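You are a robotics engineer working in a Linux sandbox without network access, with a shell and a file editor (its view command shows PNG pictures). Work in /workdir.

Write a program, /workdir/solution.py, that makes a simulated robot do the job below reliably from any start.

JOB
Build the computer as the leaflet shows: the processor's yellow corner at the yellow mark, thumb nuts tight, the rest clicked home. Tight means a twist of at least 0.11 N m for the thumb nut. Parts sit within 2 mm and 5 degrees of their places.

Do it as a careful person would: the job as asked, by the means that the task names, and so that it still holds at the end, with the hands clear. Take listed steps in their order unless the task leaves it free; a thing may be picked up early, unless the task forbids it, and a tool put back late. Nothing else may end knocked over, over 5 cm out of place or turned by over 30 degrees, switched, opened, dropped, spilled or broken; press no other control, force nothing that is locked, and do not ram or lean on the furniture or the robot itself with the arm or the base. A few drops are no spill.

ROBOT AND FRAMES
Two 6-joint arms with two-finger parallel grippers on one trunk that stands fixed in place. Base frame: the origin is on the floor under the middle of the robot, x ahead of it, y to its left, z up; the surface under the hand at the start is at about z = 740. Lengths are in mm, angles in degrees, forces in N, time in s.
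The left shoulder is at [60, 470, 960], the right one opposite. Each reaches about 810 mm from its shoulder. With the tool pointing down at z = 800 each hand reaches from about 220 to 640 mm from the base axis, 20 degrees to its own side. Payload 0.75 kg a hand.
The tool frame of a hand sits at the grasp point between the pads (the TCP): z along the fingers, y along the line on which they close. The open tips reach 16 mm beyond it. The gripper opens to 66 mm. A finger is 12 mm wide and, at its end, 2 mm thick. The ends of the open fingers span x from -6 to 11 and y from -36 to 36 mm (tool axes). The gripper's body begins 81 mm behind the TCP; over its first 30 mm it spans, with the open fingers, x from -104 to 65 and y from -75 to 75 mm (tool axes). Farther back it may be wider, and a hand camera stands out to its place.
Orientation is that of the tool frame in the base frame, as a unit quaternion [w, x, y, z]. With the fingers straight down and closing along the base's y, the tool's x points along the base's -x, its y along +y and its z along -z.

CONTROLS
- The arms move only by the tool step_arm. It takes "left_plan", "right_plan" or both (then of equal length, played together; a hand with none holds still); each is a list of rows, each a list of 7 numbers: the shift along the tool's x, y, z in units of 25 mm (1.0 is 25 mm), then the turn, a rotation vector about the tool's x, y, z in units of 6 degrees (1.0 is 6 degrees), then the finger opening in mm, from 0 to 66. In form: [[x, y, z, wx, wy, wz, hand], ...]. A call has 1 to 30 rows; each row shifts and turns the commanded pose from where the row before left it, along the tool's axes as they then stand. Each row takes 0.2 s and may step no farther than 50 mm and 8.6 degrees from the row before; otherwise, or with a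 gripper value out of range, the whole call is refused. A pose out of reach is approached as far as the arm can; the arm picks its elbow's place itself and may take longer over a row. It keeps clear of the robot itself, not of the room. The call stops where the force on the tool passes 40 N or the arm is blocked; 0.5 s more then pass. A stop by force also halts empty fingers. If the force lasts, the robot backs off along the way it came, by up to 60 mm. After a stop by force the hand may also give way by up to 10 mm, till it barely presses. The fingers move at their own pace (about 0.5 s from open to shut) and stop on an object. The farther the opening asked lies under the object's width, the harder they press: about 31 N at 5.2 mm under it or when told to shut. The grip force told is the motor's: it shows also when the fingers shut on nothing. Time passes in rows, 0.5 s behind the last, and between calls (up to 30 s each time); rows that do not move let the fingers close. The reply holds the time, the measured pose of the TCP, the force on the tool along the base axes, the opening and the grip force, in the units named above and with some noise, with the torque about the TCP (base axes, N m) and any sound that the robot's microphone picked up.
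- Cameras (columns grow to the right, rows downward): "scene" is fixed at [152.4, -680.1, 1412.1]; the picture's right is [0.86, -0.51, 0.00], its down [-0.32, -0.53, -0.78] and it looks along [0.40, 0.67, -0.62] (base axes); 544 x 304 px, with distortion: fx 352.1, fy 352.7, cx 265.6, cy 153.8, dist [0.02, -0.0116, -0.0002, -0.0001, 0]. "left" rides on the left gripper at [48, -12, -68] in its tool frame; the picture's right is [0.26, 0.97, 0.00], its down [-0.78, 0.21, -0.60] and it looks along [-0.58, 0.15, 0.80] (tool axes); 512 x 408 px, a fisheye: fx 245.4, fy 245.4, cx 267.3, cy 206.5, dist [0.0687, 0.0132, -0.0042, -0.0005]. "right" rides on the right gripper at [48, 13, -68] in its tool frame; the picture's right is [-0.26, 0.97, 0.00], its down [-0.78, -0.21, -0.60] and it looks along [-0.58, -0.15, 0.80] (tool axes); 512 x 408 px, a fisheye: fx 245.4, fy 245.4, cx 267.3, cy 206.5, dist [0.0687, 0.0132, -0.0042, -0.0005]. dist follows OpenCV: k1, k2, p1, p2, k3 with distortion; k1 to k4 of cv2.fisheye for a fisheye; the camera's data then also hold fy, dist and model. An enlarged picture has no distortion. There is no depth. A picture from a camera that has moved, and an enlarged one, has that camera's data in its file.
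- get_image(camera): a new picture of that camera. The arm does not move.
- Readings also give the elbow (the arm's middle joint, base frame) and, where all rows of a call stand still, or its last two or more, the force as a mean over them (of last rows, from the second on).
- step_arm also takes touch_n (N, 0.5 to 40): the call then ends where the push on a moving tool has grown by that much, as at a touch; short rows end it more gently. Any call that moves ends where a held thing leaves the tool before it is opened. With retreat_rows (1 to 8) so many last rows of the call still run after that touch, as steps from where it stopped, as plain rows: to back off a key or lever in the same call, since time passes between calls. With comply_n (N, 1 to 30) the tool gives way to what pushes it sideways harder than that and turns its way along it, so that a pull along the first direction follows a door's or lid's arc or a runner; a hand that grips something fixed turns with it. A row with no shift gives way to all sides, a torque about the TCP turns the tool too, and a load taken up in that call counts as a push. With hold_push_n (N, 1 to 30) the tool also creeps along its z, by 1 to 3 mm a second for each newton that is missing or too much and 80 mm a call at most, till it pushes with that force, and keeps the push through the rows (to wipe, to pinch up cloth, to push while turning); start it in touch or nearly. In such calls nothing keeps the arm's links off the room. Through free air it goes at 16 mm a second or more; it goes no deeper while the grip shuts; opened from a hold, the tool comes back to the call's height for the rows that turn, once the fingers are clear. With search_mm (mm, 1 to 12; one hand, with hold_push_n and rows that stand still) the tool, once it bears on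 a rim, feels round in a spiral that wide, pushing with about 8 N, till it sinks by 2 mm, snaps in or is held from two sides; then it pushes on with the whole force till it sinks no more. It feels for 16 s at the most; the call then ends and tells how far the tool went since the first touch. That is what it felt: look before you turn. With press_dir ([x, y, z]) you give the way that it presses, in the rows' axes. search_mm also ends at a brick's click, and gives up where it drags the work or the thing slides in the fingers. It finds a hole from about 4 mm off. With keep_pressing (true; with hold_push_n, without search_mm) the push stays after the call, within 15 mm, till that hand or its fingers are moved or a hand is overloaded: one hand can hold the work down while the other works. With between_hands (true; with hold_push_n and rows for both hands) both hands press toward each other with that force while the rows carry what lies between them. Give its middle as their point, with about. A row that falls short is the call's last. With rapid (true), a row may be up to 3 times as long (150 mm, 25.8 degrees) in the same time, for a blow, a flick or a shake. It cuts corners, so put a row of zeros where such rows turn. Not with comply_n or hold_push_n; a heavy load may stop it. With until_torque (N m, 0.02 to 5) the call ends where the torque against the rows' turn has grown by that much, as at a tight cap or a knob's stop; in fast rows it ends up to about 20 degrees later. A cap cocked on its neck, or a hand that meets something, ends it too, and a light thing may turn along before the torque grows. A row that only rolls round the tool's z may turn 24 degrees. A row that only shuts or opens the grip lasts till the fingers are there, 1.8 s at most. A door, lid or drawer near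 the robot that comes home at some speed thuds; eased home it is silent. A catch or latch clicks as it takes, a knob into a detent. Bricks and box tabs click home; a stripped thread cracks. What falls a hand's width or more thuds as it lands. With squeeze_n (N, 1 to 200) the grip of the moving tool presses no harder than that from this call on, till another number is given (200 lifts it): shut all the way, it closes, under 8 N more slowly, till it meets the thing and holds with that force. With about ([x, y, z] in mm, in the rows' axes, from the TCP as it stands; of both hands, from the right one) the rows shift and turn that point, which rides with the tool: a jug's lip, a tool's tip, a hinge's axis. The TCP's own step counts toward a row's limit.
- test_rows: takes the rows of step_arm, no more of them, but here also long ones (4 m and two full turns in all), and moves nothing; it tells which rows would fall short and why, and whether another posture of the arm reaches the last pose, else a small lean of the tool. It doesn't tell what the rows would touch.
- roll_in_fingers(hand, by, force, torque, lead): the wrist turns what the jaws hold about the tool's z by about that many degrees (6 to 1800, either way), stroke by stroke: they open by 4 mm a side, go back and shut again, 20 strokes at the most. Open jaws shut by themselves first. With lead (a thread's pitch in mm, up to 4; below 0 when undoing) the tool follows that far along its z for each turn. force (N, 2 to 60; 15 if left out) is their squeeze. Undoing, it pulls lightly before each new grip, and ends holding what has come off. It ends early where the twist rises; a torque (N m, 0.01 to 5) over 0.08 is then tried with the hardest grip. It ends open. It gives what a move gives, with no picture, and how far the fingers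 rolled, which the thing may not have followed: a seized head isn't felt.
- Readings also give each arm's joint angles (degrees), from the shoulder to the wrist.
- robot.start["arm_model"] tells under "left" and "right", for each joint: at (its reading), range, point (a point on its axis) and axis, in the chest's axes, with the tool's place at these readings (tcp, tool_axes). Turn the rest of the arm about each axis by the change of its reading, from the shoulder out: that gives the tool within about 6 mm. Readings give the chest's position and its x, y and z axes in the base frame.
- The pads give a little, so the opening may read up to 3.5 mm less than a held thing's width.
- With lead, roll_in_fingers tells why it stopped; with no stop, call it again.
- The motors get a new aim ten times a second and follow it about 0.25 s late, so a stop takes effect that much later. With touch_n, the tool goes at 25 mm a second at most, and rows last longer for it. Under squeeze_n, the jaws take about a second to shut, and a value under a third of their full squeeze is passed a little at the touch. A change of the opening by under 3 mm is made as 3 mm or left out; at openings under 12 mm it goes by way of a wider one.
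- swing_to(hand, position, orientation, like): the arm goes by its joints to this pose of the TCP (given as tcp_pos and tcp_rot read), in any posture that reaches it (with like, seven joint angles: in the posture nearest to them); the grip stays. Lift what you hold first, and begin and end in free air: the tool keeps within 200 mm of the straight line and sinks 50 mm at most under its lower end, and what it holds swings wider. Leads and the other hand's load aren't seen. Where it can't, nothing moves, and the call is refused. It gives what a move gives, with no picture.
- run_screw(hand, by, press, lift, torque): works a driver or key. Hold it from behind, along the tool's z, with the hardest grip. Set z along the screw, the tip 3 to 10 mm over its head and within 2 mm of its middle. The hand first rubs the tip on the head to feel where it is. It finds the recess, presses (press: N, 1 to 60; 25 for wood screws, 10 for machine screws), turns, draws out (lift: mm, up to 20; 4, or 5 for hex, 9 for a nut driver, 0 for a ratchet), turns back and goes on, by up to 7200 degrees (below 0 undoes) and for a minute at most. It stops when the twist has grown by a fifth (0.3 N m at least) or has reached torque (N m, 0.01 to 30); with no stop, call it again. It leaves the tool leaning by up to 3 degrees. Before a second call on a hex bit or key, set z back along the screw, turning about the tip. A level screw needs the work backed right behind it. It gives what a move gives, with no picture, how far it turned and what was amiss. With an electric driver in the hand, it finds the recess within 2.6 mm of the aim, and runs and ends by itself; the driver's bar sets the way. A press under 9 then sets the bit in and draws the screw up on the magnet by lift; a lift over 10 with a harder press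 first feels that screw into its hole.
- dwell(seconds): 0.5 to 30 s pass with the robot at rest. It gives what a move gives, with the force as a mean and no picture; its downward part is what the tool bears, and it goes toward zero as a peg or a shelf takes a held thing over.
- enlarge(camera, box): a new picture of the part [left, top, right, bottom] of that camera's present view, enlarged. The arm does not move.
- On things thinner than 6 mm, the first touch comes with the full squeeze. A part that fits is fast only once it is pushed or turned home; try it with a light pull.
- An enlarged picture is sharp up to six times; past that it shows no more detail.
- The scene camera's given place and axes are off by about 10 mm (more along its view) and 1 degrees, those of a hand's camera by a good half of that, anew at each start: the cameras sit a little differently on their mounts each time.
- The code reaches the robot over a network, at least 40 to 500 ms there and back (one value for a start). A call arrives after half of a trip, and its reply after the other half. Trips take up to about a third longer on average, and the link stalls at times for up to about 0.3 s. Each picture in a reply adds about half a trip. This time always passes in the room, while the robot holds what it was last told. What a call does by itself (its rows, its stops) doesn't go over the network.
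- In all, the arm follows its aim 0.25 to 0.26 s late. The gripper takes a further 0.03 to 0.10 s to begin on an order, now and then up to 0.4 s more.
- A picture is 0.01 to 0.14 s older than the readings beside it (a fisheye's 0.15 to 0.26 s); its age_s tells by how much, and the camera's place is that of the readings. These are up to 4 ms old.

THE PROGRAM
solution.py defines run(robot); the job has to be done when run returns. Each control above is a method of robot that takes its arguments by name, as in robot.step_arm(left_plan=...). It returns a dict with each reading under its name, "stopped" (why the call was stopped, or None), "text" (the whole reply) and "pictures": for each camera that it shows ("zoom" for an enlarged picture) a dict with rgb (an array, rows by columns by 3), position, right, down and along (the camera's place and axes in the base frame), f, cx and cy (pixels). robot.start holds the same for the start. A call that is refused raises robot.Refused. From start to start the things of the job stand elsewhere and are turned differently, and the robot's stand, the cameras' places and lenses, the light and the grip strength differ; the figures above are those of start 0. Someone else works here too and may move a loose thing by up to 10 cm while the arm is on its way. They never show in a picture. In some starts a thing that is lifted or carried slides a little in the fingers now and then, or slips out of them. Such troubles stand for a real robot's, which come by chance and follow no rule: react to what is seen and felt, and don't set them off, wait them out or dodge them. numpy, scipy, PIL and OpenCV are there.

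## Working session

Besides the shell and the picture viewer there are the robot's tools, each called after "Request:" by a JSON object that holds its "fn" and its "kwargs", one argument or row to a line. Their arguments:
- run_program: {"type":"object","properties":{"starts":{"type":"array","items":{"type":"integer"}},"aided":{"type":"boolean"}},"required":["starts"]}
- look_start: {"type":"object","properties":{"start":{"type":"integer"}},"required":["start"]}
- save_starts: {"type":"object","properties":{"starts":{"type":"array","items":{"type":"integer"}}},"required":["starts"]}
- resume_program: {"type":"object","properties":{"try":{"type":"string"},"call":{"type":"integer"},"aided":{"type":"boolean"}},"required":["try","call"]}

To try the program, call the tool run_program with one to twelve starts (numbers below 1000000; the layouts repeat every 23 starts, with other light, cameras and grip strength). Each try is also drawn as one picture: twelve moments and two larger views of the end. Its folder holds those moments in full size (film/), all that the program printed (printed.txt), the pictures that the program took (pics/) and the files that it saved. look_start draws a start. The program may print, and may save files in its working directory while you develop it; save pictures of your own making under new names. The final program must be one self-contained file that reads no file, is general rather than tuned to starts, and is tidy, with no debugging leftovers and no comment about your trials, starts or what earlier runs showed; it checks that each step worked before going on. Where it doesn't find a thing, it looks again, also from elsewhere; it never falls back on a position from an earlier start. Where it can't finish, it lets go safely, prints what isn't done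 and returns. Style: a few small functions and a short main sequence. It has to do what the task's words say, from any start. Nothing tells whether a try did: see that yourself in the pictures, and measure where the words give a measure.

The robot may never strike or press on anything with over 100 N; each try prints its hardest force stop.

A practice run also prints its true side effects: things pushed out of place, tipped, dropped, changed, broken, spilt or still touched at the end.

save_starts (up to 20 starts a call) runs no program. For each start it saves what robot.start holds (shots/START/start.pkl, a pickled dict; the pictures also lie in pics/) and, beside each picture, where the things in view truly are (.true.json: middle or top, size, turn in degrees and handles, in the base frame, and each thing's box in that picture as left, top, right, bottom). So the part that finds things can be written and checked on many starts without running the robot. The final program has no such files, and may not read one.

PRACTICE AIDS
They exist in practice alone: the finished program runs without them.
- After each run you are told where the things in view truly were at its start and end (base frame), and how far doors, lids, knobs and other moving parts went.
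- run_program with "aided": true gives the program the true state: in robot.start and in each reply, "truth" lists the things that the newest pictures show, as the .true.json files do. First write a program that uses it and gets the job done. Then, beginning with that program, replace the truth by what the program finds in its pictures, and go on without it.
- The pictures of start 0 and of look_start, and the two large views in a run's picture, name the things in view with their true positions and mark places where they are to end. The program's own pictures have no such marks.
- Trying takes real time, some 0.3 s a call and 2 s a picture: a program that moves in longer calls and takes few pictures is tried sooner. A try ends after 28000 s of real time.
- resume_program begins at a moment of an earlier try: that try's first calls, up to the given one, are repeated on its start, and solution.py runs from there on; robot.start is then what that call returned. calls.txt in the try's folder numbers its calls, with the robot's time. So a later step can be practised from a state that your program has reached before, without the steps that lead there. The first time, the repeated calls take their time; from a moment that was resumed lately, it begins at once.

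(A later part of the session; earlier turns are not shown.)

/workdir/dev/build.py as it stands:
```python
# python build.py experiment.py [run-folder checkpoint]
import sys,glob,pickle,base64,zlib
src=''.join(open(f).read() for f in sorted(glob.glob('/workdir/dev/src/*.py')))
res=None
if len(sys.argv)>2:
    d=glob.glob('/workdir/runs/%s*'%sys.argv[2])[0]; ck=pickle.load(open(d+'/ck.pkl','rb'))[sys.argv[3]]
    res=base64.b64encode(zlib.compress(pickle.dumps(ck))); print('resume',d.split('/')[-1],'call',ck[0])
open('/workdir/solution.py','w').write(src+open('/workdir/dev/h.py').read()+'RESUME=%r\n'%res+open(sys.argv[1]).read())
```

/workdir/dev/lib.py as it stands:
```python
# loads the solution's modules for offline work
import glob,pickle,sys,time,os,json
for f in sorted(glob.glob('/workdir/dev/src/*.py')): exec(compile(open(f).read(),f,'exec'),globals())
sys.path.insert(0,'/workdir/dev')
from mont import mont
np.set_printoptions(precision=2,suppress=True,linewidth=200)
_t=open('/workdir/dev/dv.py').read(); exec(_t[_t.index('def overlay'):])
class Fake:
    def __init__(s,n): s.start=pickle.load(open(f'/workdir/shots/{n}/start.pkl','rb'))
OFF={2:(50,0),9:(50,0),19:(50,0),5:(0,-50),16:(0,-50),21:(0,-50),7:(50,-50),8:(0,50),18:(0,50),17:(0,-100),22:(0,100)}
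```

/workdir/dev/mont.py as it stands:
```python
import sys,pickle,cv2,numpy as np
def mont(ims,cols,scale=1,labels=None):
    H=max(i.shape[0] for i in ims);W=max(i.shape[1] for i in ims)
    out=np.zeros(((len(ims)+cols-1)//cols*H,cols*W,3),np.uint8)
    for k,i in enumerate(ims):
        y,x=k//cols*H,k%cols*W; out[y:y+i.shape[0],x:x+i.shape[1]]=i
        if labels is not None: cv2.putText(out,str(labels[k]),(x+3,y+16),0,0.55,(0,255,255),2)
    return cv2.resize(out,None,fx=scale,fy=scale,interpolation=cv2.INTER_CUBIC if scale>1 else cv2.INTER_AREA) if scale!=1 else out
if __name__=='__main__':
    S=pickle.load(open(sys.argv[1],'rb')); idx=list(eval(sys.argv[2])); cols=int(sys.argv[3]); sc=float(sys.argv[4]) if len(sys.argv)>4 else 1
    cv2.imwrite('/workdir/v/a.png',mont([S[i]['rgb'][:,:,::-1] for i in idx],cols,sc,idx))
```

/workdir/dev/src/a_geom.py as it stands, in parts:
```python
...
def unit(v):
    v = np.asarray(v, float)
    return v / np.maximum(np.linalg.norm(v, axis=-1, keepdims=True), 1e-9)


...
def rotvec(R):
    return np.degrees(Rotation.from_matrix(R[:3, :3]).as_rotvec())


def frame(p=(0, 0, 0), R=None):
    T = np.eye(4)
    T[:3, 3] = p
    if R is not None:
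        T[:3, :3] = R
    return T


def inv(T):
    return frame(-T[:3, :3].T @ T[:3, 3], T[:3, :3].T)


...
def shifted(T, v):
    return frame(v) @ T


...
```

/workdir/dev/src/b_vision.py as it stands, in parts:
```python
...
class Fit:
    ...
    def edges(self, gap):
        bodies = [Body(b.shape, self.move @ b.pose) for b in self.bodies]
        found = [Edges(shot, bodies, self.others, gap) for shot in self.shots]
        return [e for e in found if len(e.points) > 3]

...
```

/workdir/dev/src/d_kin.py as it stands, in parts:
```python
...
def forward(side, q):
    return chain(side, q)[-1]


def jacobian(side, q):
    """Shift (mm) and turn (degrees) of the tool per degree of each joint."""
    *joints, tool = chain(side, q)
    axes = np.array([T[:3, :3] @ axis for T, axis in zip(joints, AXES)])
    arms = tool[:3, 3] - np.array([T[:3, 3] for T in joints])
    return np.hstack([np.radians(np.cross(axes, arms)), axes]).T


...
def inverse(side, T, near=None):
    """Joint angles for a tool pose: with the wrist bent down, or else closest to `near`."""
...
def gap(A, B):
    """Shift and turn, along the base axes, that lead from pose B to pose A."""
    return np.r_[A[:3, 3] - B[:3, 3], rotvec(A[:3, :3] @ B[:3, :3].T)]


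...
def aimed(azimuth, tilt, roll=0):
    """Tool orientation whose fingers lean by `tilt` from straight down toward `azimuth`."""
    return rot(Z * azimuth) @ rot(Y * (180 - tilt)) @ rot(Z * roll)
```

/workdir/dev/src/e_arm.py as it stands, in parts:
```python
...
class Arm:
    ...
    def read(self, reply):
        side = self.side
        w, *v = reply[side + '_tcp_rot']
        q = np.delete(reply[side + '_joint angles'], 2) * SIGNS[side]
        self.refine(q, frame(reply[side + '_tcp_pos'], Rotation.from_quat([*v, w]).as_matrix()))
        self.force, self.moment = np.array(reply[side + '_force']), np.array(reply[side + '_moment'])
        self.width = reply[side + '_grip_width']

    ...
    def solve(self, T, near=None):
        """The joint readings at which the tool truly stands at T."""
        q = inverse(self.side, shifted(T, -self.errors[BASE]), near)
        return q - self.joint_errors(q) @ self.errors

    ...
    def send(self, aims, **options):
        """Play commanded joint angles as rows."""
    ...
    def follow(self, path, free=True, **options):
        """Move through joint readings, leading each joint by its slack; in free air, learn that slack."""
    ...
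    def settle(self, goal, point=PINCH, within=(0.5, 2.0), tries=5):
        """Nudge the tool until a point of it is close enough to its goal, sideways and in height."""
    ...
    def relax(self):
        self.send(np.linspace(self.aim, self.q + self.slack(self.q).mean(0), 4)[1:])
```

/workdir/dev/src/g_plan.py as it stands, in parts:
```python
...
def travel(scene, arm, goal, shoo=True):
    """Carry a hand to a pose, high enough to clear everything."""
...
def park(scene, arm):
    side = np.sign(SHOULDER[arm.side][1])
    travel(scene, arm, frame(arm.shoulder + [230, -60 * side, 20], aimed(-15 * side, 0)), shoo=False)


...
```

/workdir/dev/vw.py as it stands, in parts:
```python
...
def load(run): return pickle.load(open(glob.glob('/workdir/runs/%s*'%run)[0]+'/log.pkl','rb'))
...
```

View /workdir/v/a.png

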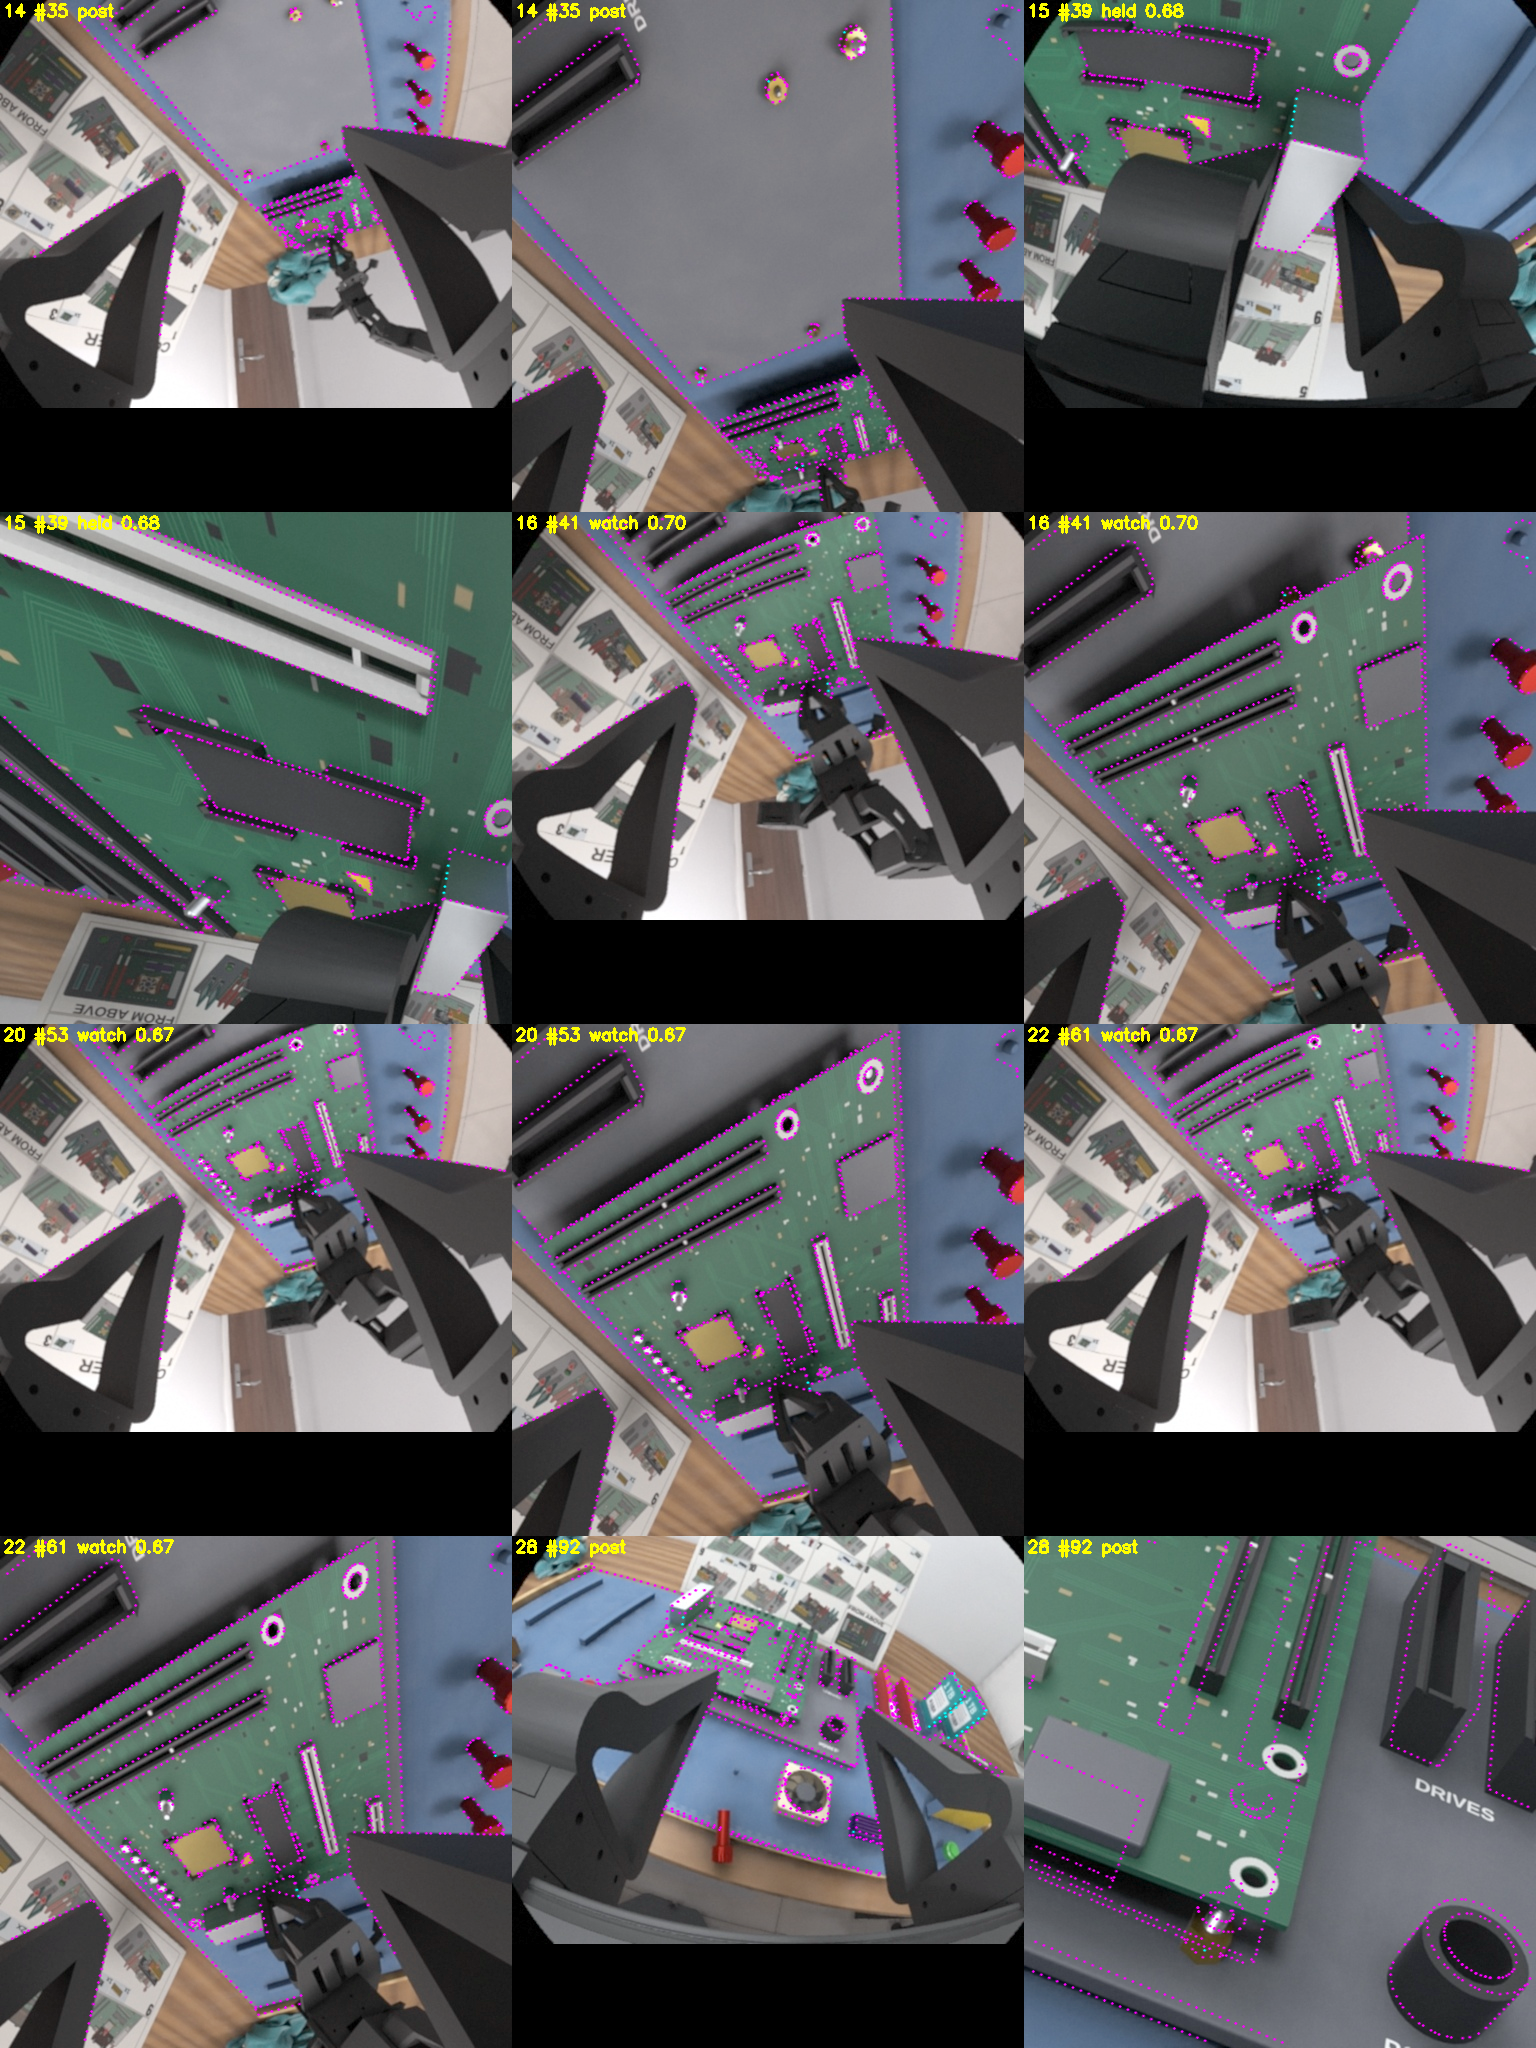

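```bash
cd /workdir/dev; cat > x2.py <<'E'
def experiment(scene):
    rng=np.random.default_rng(0); rec=[]
    arm=scene.arms[1]; park(scene,scene.arms[0])
    for p,az,tilt in (((-45,-50,90),40,0),((87,0,90),40,42),((-120,-150,90),40,10)):
        T0=frame(p,aimed(az,tilt)); travel(scene,arm,T0); arm.settle(T0)
        for var in 'abc':
            M=[]
            for i in range(8):
                T=shifted(T0,rng.normal(size=3)*[1.5,1.5,1.5]); m=[]
                for k in range(4):
                    q=arm.solve(T,arm.q); q0,a0=arm.q.copy(),arm.aim.copy()
                    if var=='a': arm.follow([q]*2)
                    if var=='b': arm.follow([q0+(q-q0)*s for s in (.03,.07,.12,.3,.5,.75,1,1)])
                    if var=='c':
                        J=jacobian(arm.side,arm.q); W=np.array([1,1,1,.12,.12,.12])
                        # cheapest joint change, the shoulder being dear
                        R=np.diag([1,3,1,.3,.3,.1]); Jw=J*np.array([1,1,1,.8,.8,.8])[:,None]
                        d=np.linalg.solve(Jw.T@Jw+R@R,Jw.T@(gap(T,arm.tool)*[1,1,1,.8,.8,.8]))
                        arm.follow([q0+d]*2)
                    m.append(gap(arm.tool,T)); rec.append((p,var,i,k,q0,a0,q,arm.aim.copy(),arm.q.copy(),arm.edges.copy()))
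                M.append(m)
            M=np.array(M); print(p,var,'xy',np.sqrt((M[:,:,:2]**2).sum(2).mean(0)),'z',np.sqrt((M[:,:,2]**2).mean(0)),'rot',np.sqrt((M[:,:,3:]**2).sum(2).mean(0)))
    pickle.dump(rec,open('rec.pkl','wb'))
E
python build.py x2.py 015 surveyed
```

```text
resume 015_start29 call 19
```

Request:
{"fn": "resume_program", "kwargs": {
  "try": "015_start29",
  "call": 19
}}

```text
start 29: the program ran to its end; ended at 519 s after 301 calls; force stops 0; side effects: none; picture: runs/016_start29/film.png
truly, at the start (base frame, mm): green motherboard middle [550.0, 270.0, 775.0], turned -90.0 degrees; processor middle [385.0, 190.0, 760.0], turned -90.0 degrees; copper cooler middle [385.0, 310.0, 766.0], turned -90.0 degrees; thumb nut middle [380.0, 115.0, 769.0], turned -90.0 degrees; thumb nut middle [380.0, 63.0, 769.0], turned -90.0 degrees; thumb nut middle [380.0, 11.0, 769.0], turned -90.0 degrees; thumb nut middle [318.0, -50.0, 753.0], turned -169.0 degrees; cooler fan middle [380.0, -110.0, 755.0], turned -90.0 degrees; purple heat sink middle [365.0, -205.0, 755.0], turned -90.0 degrees; memory stick middle [590.0, -215.0, 768.0], turned -90.0 degrees; memory stick middle [590.0, -260.0, 768.0], turned -90.0 degrees; graphics card middle [480.0, -337.0, 787.0], turned -90.0 degrees; sound card middle [415.0, -341.0, 780.0], turned -90.0 degrees; teal drive middle [610.0, -320.0, 798.0], turned -90.0 degrees; teal drive middle [610.0, -380.0, 798.0], turned -90.0 degrees; green power button middle [360.0, -310.0, 761.0], turned -90.0 degrees
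truly, at the end (base frame, mm): green motherboard middle [550.0, 270.0, 775.0], turned -90.0 degrees; processor middle [385.0, 190.0, 760.0], turned -90.0 degrees; copper cooler middle [385.0, 310.0, 766.0], turned -90.0 degrees; thumb nut middle [380.0, 115.0, 769.0], turned -90.0 degrees; thumb nut middle [380.0, 63.0, 769.0], turned -90.0 degrees; thumb nut middle [380.0, 11.0, 769.0], turned -90.0 degrees; thumb nut middle [318.0, -50.0, 753.0], turned -169.0 degrees; cooler fan middle [380.0, -110.0, 755.0], turned -90.0 degrees; purple heat sink middle [365.0, -205.0, 755.0], turned -90.0 degrees; memory stick middle [590.0, -215.0, 768.0], turned -90.0 degrees; memory stick middle [590.0, -260.0, 768.0], turned -90.0 degrees; graphics card middle [480.0, -337.0, 787.0], turned -90.0 degrees; sound card middle [415.0, -341.0, 780.0], turned -90.0 degrees; teal drive middle [610.0, -320.0, 798.0], turned -90.0 degrees; teal drive middle [610.0, -380.0, 798.0], turned -90.0 degrees; green power button middle [360.0, -310.0, 761.0], turned -90.0 degrees
(-45, -50, 90) a xy [0.85 1.01 0.79 1.28] z [1.3  1.72 1.83 1.72] rot [0.33 0.33 0.26 0.34]
(-45, -50, 90) b xy [1.03 1.21 1.68 1.13] z [1.12 1.   1.32 2.58] rot [0.33 0.32 0.46 0.43]
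(-45, -50, 90) c xy [1.31 1.15 0.97 0.95] z [1.29 1.74 1.53 0.91] rot [0.58 0.7  0.58 0.53]
(87, 0, 90) a xy [1.51 1.2  0.82 1.03] z [2.08 2.08 1.85 1.42] rot [0.31 0.44 0.31 0.31]
(87, 0, 90) b xy [1.52 1.07 0.99 1.71] z [2.1  1.16 1.05 2.22] rot [0.43 0.32 0.45 0.46]
(87, 0, 90) c xy [1.85 1.33 1.43 1.43] z [1.85 1.11 1.54 1.18] rot [0.86 0.78 0.56 0.49]
(-120, -150, 90) a xy [0.87 0.77 0.98 1.42] z [0.75 0.79 0.39 0.52] rot [0.34 0.42 0.23 0.32]
(-120, -150, 90) b xy [1.84 1.03 1.6  1.27] z [1.09 0.69 0.48 1.03] rot [0.32 0.39 0.34 0.34]
(-120, -150, 90) c xy [1.48 1.21 1.27 0.97] z [0.79 0.85 0.65 0.75] rot [0.78 0.63 0.5  0.33]
[320 519s] end
```

```bash
cd /workdir/dev; cat > t20.py <<'E'
import pickle,numpy as np,cv2
np.set_printoptions(precision=2,suppress=True,linewidth=200)
R=pickle.load(open('/workdir/runs/016_start29/rec.pkl','rb'))
im=np.full((1200,1600,3),255,np.uint8)
R=R[96:160]
for j in range(5):
    q=np.array([r[8][j] for r in R]); a=np.array([r[7][j] for r in R]); t=np.array([r[6][j] for r in R])
    m=t.mean(); am=a.mean(); k=90 if j!=1 else 60
    for arr,c,o in ((t,(0,160,0),m),(a,(0,0,255),am),(q,(255,0,0),m)):
        P=np.c_[np.arange(len(R))*24+30,120+240*j-k*(arr-o)].astype(np.int32); cv2.polylines(im,[P],False,c,1,cv2.LINE_AA)
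        for p in P: cv2.circle(im,tuple(p),2,c,-1)
    cv2.putText(im,'j%d off %.2f'%(j,am-m),(5,20+240*j),0,.6,(0,0,0),1)
cv2.imwrite('/workdir/v/a.png',im)
E
python t20.py
```

```text
(no output)
```

View /workdir/v/a.png

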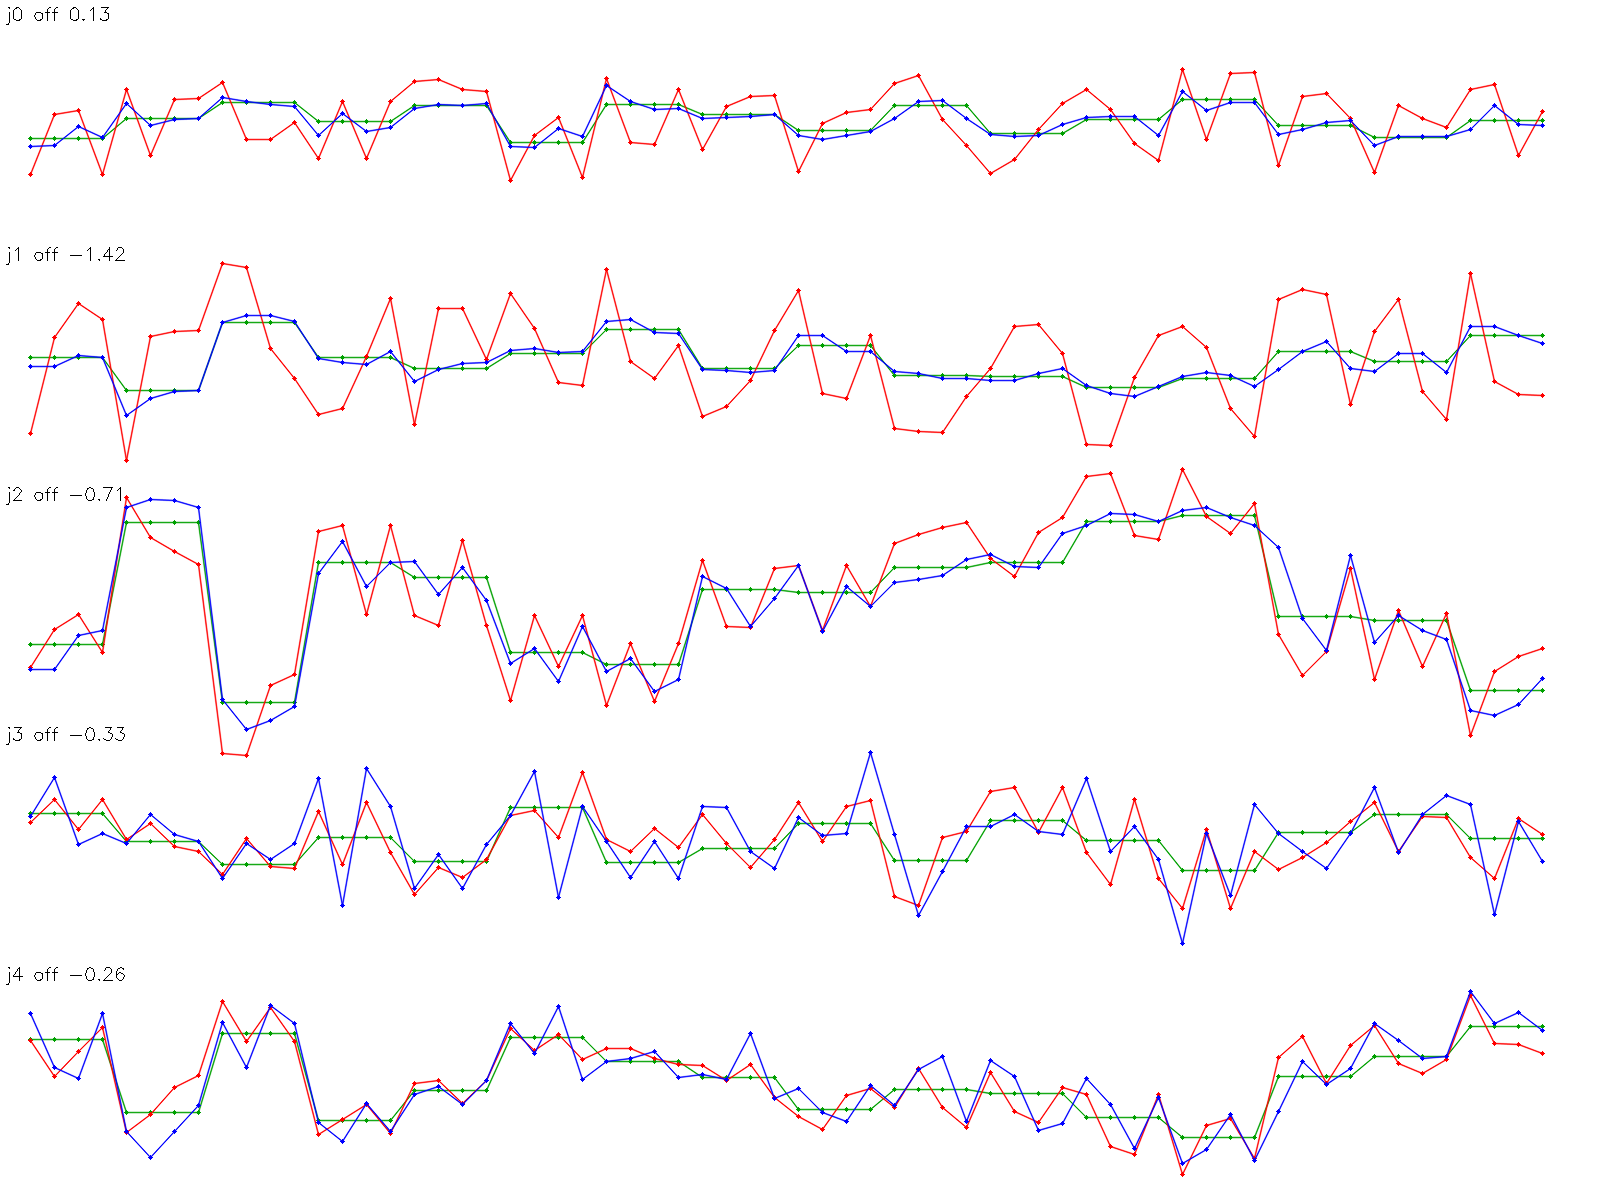

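```bash
cd /workdir/dev; cat > t21.py <<'E'
exec(open('lib.py').read())
R=pickle.load(open('/workdir/runs/016_start29/rec.pkl','rb'))
def U(M): u,_,v=np.linalg.svd(M); return u@v
def rq(v,s): return np.round(v/s)*s
C={'none':lambda R:R}
for s in (.002,.005,.01):
    C['quat%g'%s]=lambda R,s=s:Rotation.from_quat(rq(Rotation.from_matrix(R).as_quat(),s)).as_matrix()
for s in (.01,.02):
    C['mat%g'%s]=lambda R,s=s:U(rq(R,s))
    C['rv%g'%s]=lambda R,s=s:Rotation.from_rotvec(rq(Rotation.from_matrix(R).as_rotvec(),s)).as_matrix()
    def zy(R,s=s,k=1):
        z=unit(rq(R[:,2],s)); y=rq(R[:,k],s); y=unit(y-z*(y@z)); return np.array([np.cross(y,z),y,z]).T if k==1 else np.array([y,np.cross(z,y),z]).T
    C['zy%g'%s]=zy; C['zx%g'%s]=lambda R,zy=zy:zy(R,k=0)
for o in ('xyz','XYZ','ZYZ'):
    for s in (.5,1): C[o+str(s)]=lambda R,s=s,o=o:Rotation.from_euler(o,rq(Rotation.from_matrix(R).as_euler(o,degrees=True),s),degrees=True).as_matrix()
for name,f in C.items():
    out=[]
    for b in range(3):
        E=[]
        for r in R[96*b:96*b+96]:
            T=forward('right',r[7]); T2=frame(T[:3,3],f(T[:3,:3])); E.append(r[8]-inverse('right',T2,r[7]))
        out.append(np.std(E,0)[2:])
    print('%-10s'%name,*out)
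for b in range(3):
    E=np.array([r[8]-r[7] for r in R[96*b:96*b+96]]); print(np.corrcoef(E.T).round(2))
E
python t21.py
```

```text
none       [0.38 0.17 0.27 0.29] [0.36 0.32 0.24 0.3 ] [0.36 0.23 0.2  0.32]
quat0.002  [0.39 0.18 0.29 0.3 ] [0.38 0.32 0.27 0.31] [0.36 0.24 0.22 0.34]
quat0.005  [0.56 0.24 0.48 0.35] [0.39 0.57 0.36 0.55] [0.38 0.35 0.31 0.43]
quat0.01   [0.69 0.36 0.62 0.46] [0.58 0.95 0.74 1.01] [0.47 0.45 0.51 0.61]
mat0.01    [0.42 0.21 0.32 0.3 ] [0.36 0.47 0.36 0.45] [0.37 0.29 0.25 0.37]
rv0.01     [0.5  0.2  0.45 0.31] [0.4  0.45 0.4  0.46] [0.39 0.32 0.34 0.4 ]
zy0.01     [0.46 0.26 0.39 0.31] [0.4  0.62 0.42 0.59] [0.38 0.31 0.31 0.42]
zx0.01     [0.46 0.26 0.39 0.35] [0.4  0.62 0.42 0.62] [0.38 0.31 0.31 0.43]
mat0.02    [0.55 0.26 0.53 0.43] [0.5  0.69 0.43 0.7 ] [0.39 0.34 0.35 0.58]
rv0.02     [0.63 0.29 0.58 0.4 ] [0.54 0.8  0.63 0.81] [0.49 0.42 0.46 0.54]
zy0.02     [0.67 0.43 0.66 0.56] [0.62 1.07 0.65 1.1 ] [0.5  0.6  0.52 0.78]
zx0.02     [0.67 0.43 0.66 0.42] [0.62 1.07 0.65 1.02] [0.5  0.6  0.52 0.73]
xyz0.5     [0.41 0.2  0.35 0.35] [0.4  0.58 0.34 0.6 ] [0.39 0.34 0.3  0.43]
xyz1       [0.74 0.44 0.66 0.48] [0.49 0.9  0.5  1.01] [0.47 0.69 0.46 0.77]
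XYZ0.5     [0.45 0.23 0.39 0.33] [0.38 0.5  0.31 0.49] [0.38 0.31 0.28 0.42]
XYZ1       [0.64 0.32 0.58 0.46] [0.46 0.76 0.47 0.74] [0.42 0.54 0.45 0.65]
ZYZ0.5     [0.39 0.22 0.28 0.39] [0.42 0.41 0.37 0.46] [0.38 0.25 0.3  0.4 ]
ZYZ1       [0.45 0.33 0.36 0.52] [0.54 0.67 0.54 0.85] [0.4  0.27 0.41 0.55]
[[ 1.   -0.17  0.18 -0.21 -0.09  0.24]
 [-0.17  1.   -0.57 -0.01  0.41 -0.01]
 [ 0.18 -0.57  1.   -0.13 -0.67  0.04]
 [-0.21 -0.01 -0.13  1.    0.04 -0.31]
 [-0.09  0.41 -0.67  0.04  1.   -0.04]
 [ 0.24 -0.01  0.04 -0.31 -0.04  1.  ]]
[[ 1.   -0.14  0.15 -0.16 -0.04  0.12]
 [-0.14  1.   -0.5  -0.    0.31 -0.01]
 [ 0.15 -0.5   1.    0.09 -0.46 -0.08]
 [-0.16 -0.    0.09  1.    0.03 -0.83]
 [-0.04  0.31 -0.46  0.03  1.    0.03]
 [ 0.12 -0.01 -0.08 -0.83  0.03  1.  ]]
[[ 1.    0.07  0.07 -0.14 -0.1   0.28]
 [ 0.07  1.   -0.46  0.14  0.23 -0.28]
 [ 0.07 -0.46  1.   -0.16 -0.4   0.25]
 [-0.14  0.14 -0.16  1.    0.11 -0.53]
 [-0.1   0.23 -0.4   0.11  1.   -0.05]
 [ 0.28 -0.28  0.25 -0.53 -0.05  1.  ]]
```

```bash
cd /workdir/dev; cat > x2.py <<'E'
def experiment(scene):
    rec=[]
    arm=scene.arms[1]; park(scene,scene.arms[0])
    T0=frame((87,0,90),aimed(40,42)); travel(scene,arm,T0); arm.settle(T0); a0=arm.aim.copy(); E=np.eye(6)
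    def go(a,n=1): arm.send(list(np.linspace(arm.aim,a,n+1)[1:])); rec.append((a.copy(),arm.q.copy(),np.delete(scene.robot.last['right_joint angles'],2)))
    for i in range(30): go(a0+E[0]*.05*i)
    a0=arm.aim.copy()
    for i in range(40): go(a0+E[3]*.05*i)
    a0=arm.aim.copy()
    for i in range(30): go(a0+E[2]*.05*i)
    a0=arm.aim.copy()
    for i in range(16): go(a0+np.ones(6)*.5*(i%2))
    for i in range(16): go(a0+np.ones(6)*.5*(i%2),8)
    pickle.dump(rec,open('rec.pkl','wb'))
E
python build.py x2.py 015 surveyed
cat > t20.py <<'E'
import pickle,numpy as np,cv2,sys,glob
R=pickle.load(open(glob.glob('/workdir/runs/%s*'%sys.argv[1])[0]+'/rec.pkl','rb'))
im=np.full((1300,1640,3),255,np.uint8)
for j in range(6):
    a,q,raw=(np.array([r[k][j] for r in R]) for k in range(3))
    k=80
    for arr,c,o in ((a,(0,0,255),a.mean()),(raw,(0,180,0),q.mean()),(q,(255,0,0),q.mean())):
        P=np.c_[np.arange(len(R))*12+30,120+210*j-k*(arr-o)].astype(np.int32); cv2.polylines(im,[P],False,c,1,cv2.LINE_AA)
        for p in P: cv2.circle(im,tuple(p),2,c,-1)
    cv2.putText(im,'j%d %.1f'%(j,q.mean()),(5,20+210*j),0,.6,(0,0,0),1)
cv2.imwrite('/workdir/v/a.png',im)
E
```

```text
resume 015_start29 call 19
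```

Request:
{"fn": "resume_program", "kwargs": {
  "try": "015_start29",
  "call": 19
}}

```text
start 29: the program ran to its end; ended at 210 s after 139 calls; force stops 0; side effects: none; picture: runs/017_start29/film.png
truly, at the start (base frame, mm): green motherboard middle [550.0, 270.0, 775.0], turned -90.0 degrees; processor middle [385.0, 190.0, 760.0], turned -90.0 degrees; copper cooler middle [385.0, 310.0, 766.0], turned -90.0 degrees; thumb nut middle [380.0, 115.0, 769.0], turned -90.0 degrees; thumb nut middle [380.0, 63.0, 769.0], turned -90.0 degrees; thumb nut middle [380.0, 11.0, 769.0], turned -90.0 degrees; thumb nut middle [318.0, -50.0, 753.0], turned -169.0 degrees; cooler fan middle [380.0, -110.0, 755.0], turned -90.0 degrees; purple heat sink middle [365.0, -205.0, 755.0], turned -90.0 degrees; memory stick middle [590.0, -215.0, 768.0], turned -90.0 degrees; memory stick middle [590.0, -260.0, 768.0], turned -90.0 degrees; graphics card middle [480.0, -337.0, 787.0], turned -90.0 degrees; sound card middle [415.0, -341.0, 780.0], turned -90.0 degrees; teal drive middle [610.0, -320.0, 798.0], turned -90.0 degrees; teal drive middle [610.0, -380.0, 798.0], turned -90.0 degrees; green power button middle [360.0, -310.0, 761.0], turned -90.0 degrees
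truly, at the end (base frame, mm): green motherboard middle [550.0, 270.0, 775.0], turned -90.0 degrees; processor middle [385.0, 190.0, 760.0], turned -90.0 degrees; copper cooler middle [385.0, 310.0, 766.0], turned -90.0 degrees; thumb nut middle [380.0, 115.0, 769.0], turned -90.0 degrees; thumb nut middle [380.0, 63.0, 769.0], turned -90.0 degrees; thumb nut middle [380.0, 11.0, 769.0], turned -90.0 degrees; thumb nut middle [318.0, -50.0, 753.0], turned -169.0 degrees; cooler fan middle [380.0, -110.0, 755.0], turned -90.0 degrees; purple heat sink middle [365.0, -205.0, 755.0], turned -90.0 degrees; memory stick middle [590.0, -215.0, 768.0], turned -90.0 degrees; memory stick middle [590.0, -260.0, 768.0], turned -90.0 degrees; graphics card middle [480.0, -337.0, 787.0], turned -90.0 degrees; sound card middle [415.0, -341.0, 780.0], turned -90.0 degrees; teal drive middle [610.0, -320.0, 798.0], turned -90.0 degrees; teal drive middle [610.0, -380.0, 798.0], turned -90.0 degrees; green power button middle [360.0, -310.0, 761.0], turned -90.0 degrees
[158 210s] end
```

```bash
cd /workdir/dev; python t20.py 017
```

```text
(no output)
```

View /workdir/v/a.png

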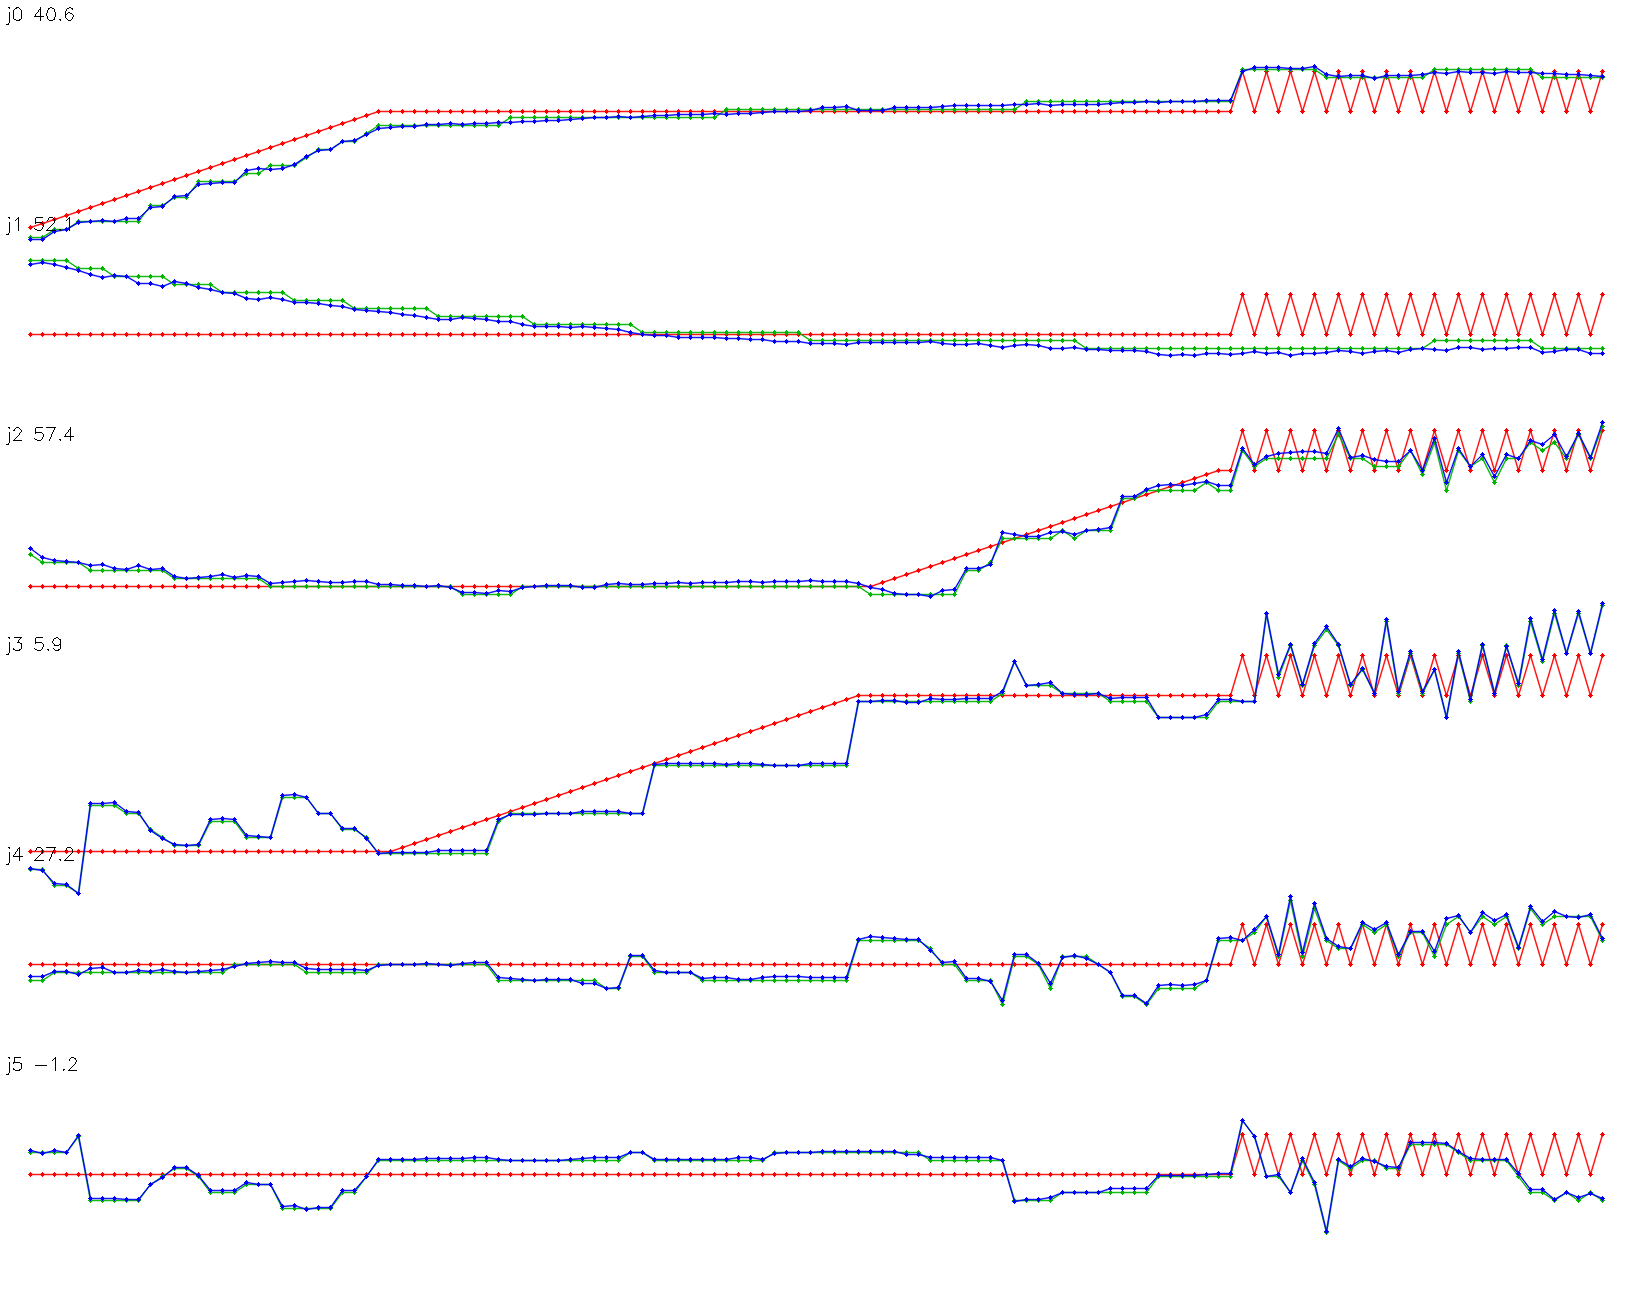

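```bash
cd /workdir/dev; cat > t21.py <<'E'
exec(open('lib.py').read())
np.set_printoptions(precision=4,suppress=True,linewidth=200)
R=pickle.load(open('/workdir/runs/017_start29/rec.pkl','rb'))
im=np.full((1300,1640,3),255,np.uint8)
A=[forward('right',r[0]) for r in R]; Q=[forward('right',np.r_[r[0][:3],r[1][3:]]) for r in R]
f=lambda T:np.r_[Rotation.from_matrix(T[:3,:3]).as_quat()*2,rotvec(inv(A[0])@T)/57.3]
a,q=np.array([f(T) for T in A]),np.array([f(T) for T in Q])
for j in range(7):
    for arr,c in ((a[:,j],(0,0,255)),(q[:,j],(255,0,0))):
        P=np.c_[np.arange(len(R))*12+30,100+180*j-4000*(arr-a[:,j].mean())].astype(np.int32); cv2.polylines(im,[P],False,c,1,cv2.LINE_AA)
        for p in P: cv2.circle(im,tuple(p),2,c,-1)
cv2.imwrite('/workdir/v/a.png',im)
E
python t21.py
```

```text
(no output)
```

View /workdir/v/a.png

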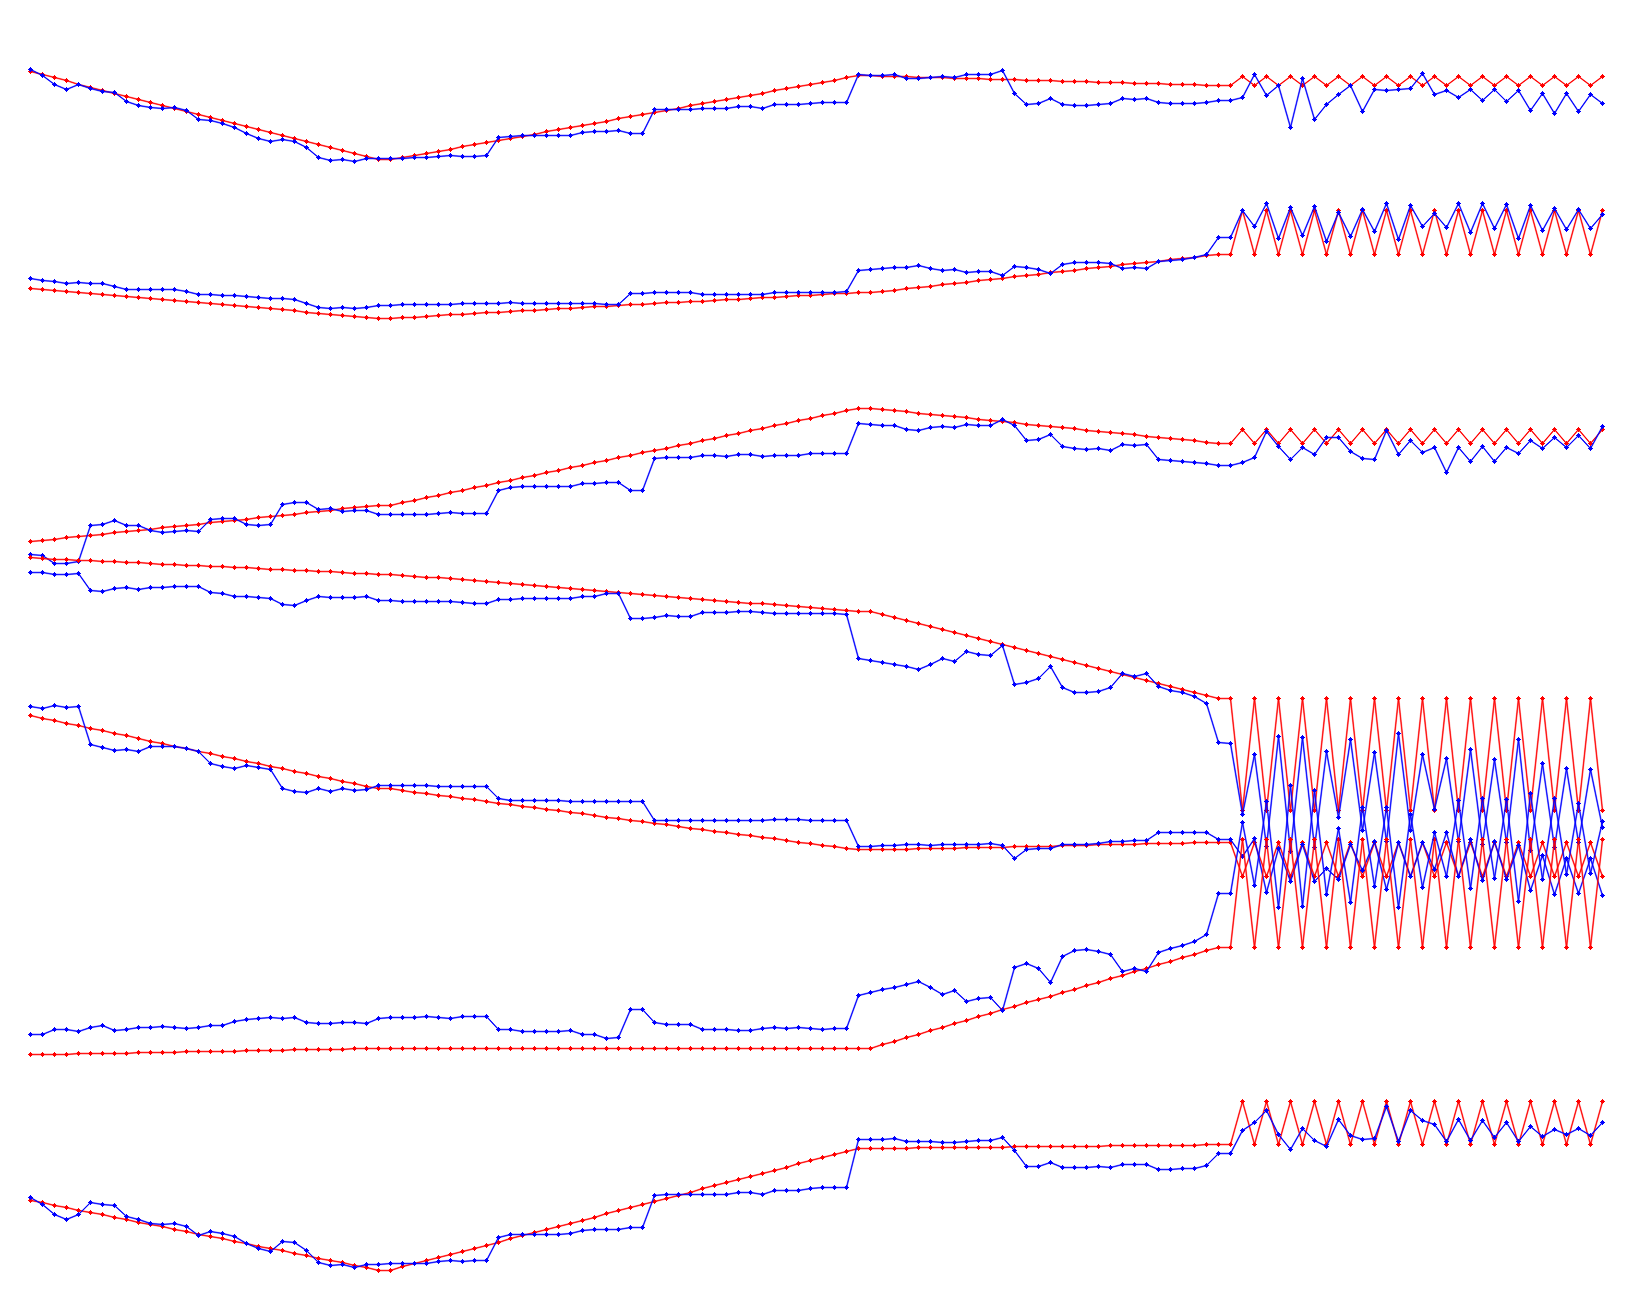

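```bash
cd /workdir/dev; cat > x2.py <<'E'
def experiment(scene):
    rec=[]
    arm=scene.arms[1]; park(scene,scene.arms[0])
    T0=frame((87,0,90),aimed(40,42)); travel(scene,arm,T0); arm.settle(T0); arm.relax(); a0=arm.aim.copy(); E=np.eye(6)
    def go(a,n=1): arm.send(list(np.linspace(arm.aim,a,n+1)[1:]-E[1]*.5)+[a]); rec.append((a.copy(),arm.q.copy(),np.delete(scene.robot.last['right_joint angles'],2)))
    for i in range(20): go(a0+E[0]*.05*i)
    a0=arm.aim.copy()
    for i in range(30): go(a0+E[3]*.05*(15-abs(i-15)))
    a0=arm.aim.copy()
    for i in range(20): go(a0+E[4]*.07*(10-abs(i-10)))
    a0=arm.aim.copy()
    for i in range(30): go(a0+E[2]*.08*(15-abs(i-15)))
    a0=arm.aim.copy()
    for i in range(16): go(a0+np.array([.7,0,.9,.5,.5,.7])*(i%2))
    for i in range(16): go(a0+np.array([.7,0,.9,.5,.5,.7])*(i%2),6)
    pickle.dump(rec,open('rec.pkl','wb'))
E
python build.py x2.py 015 surveyed
```

```text
resume 015_start29 call 19
```

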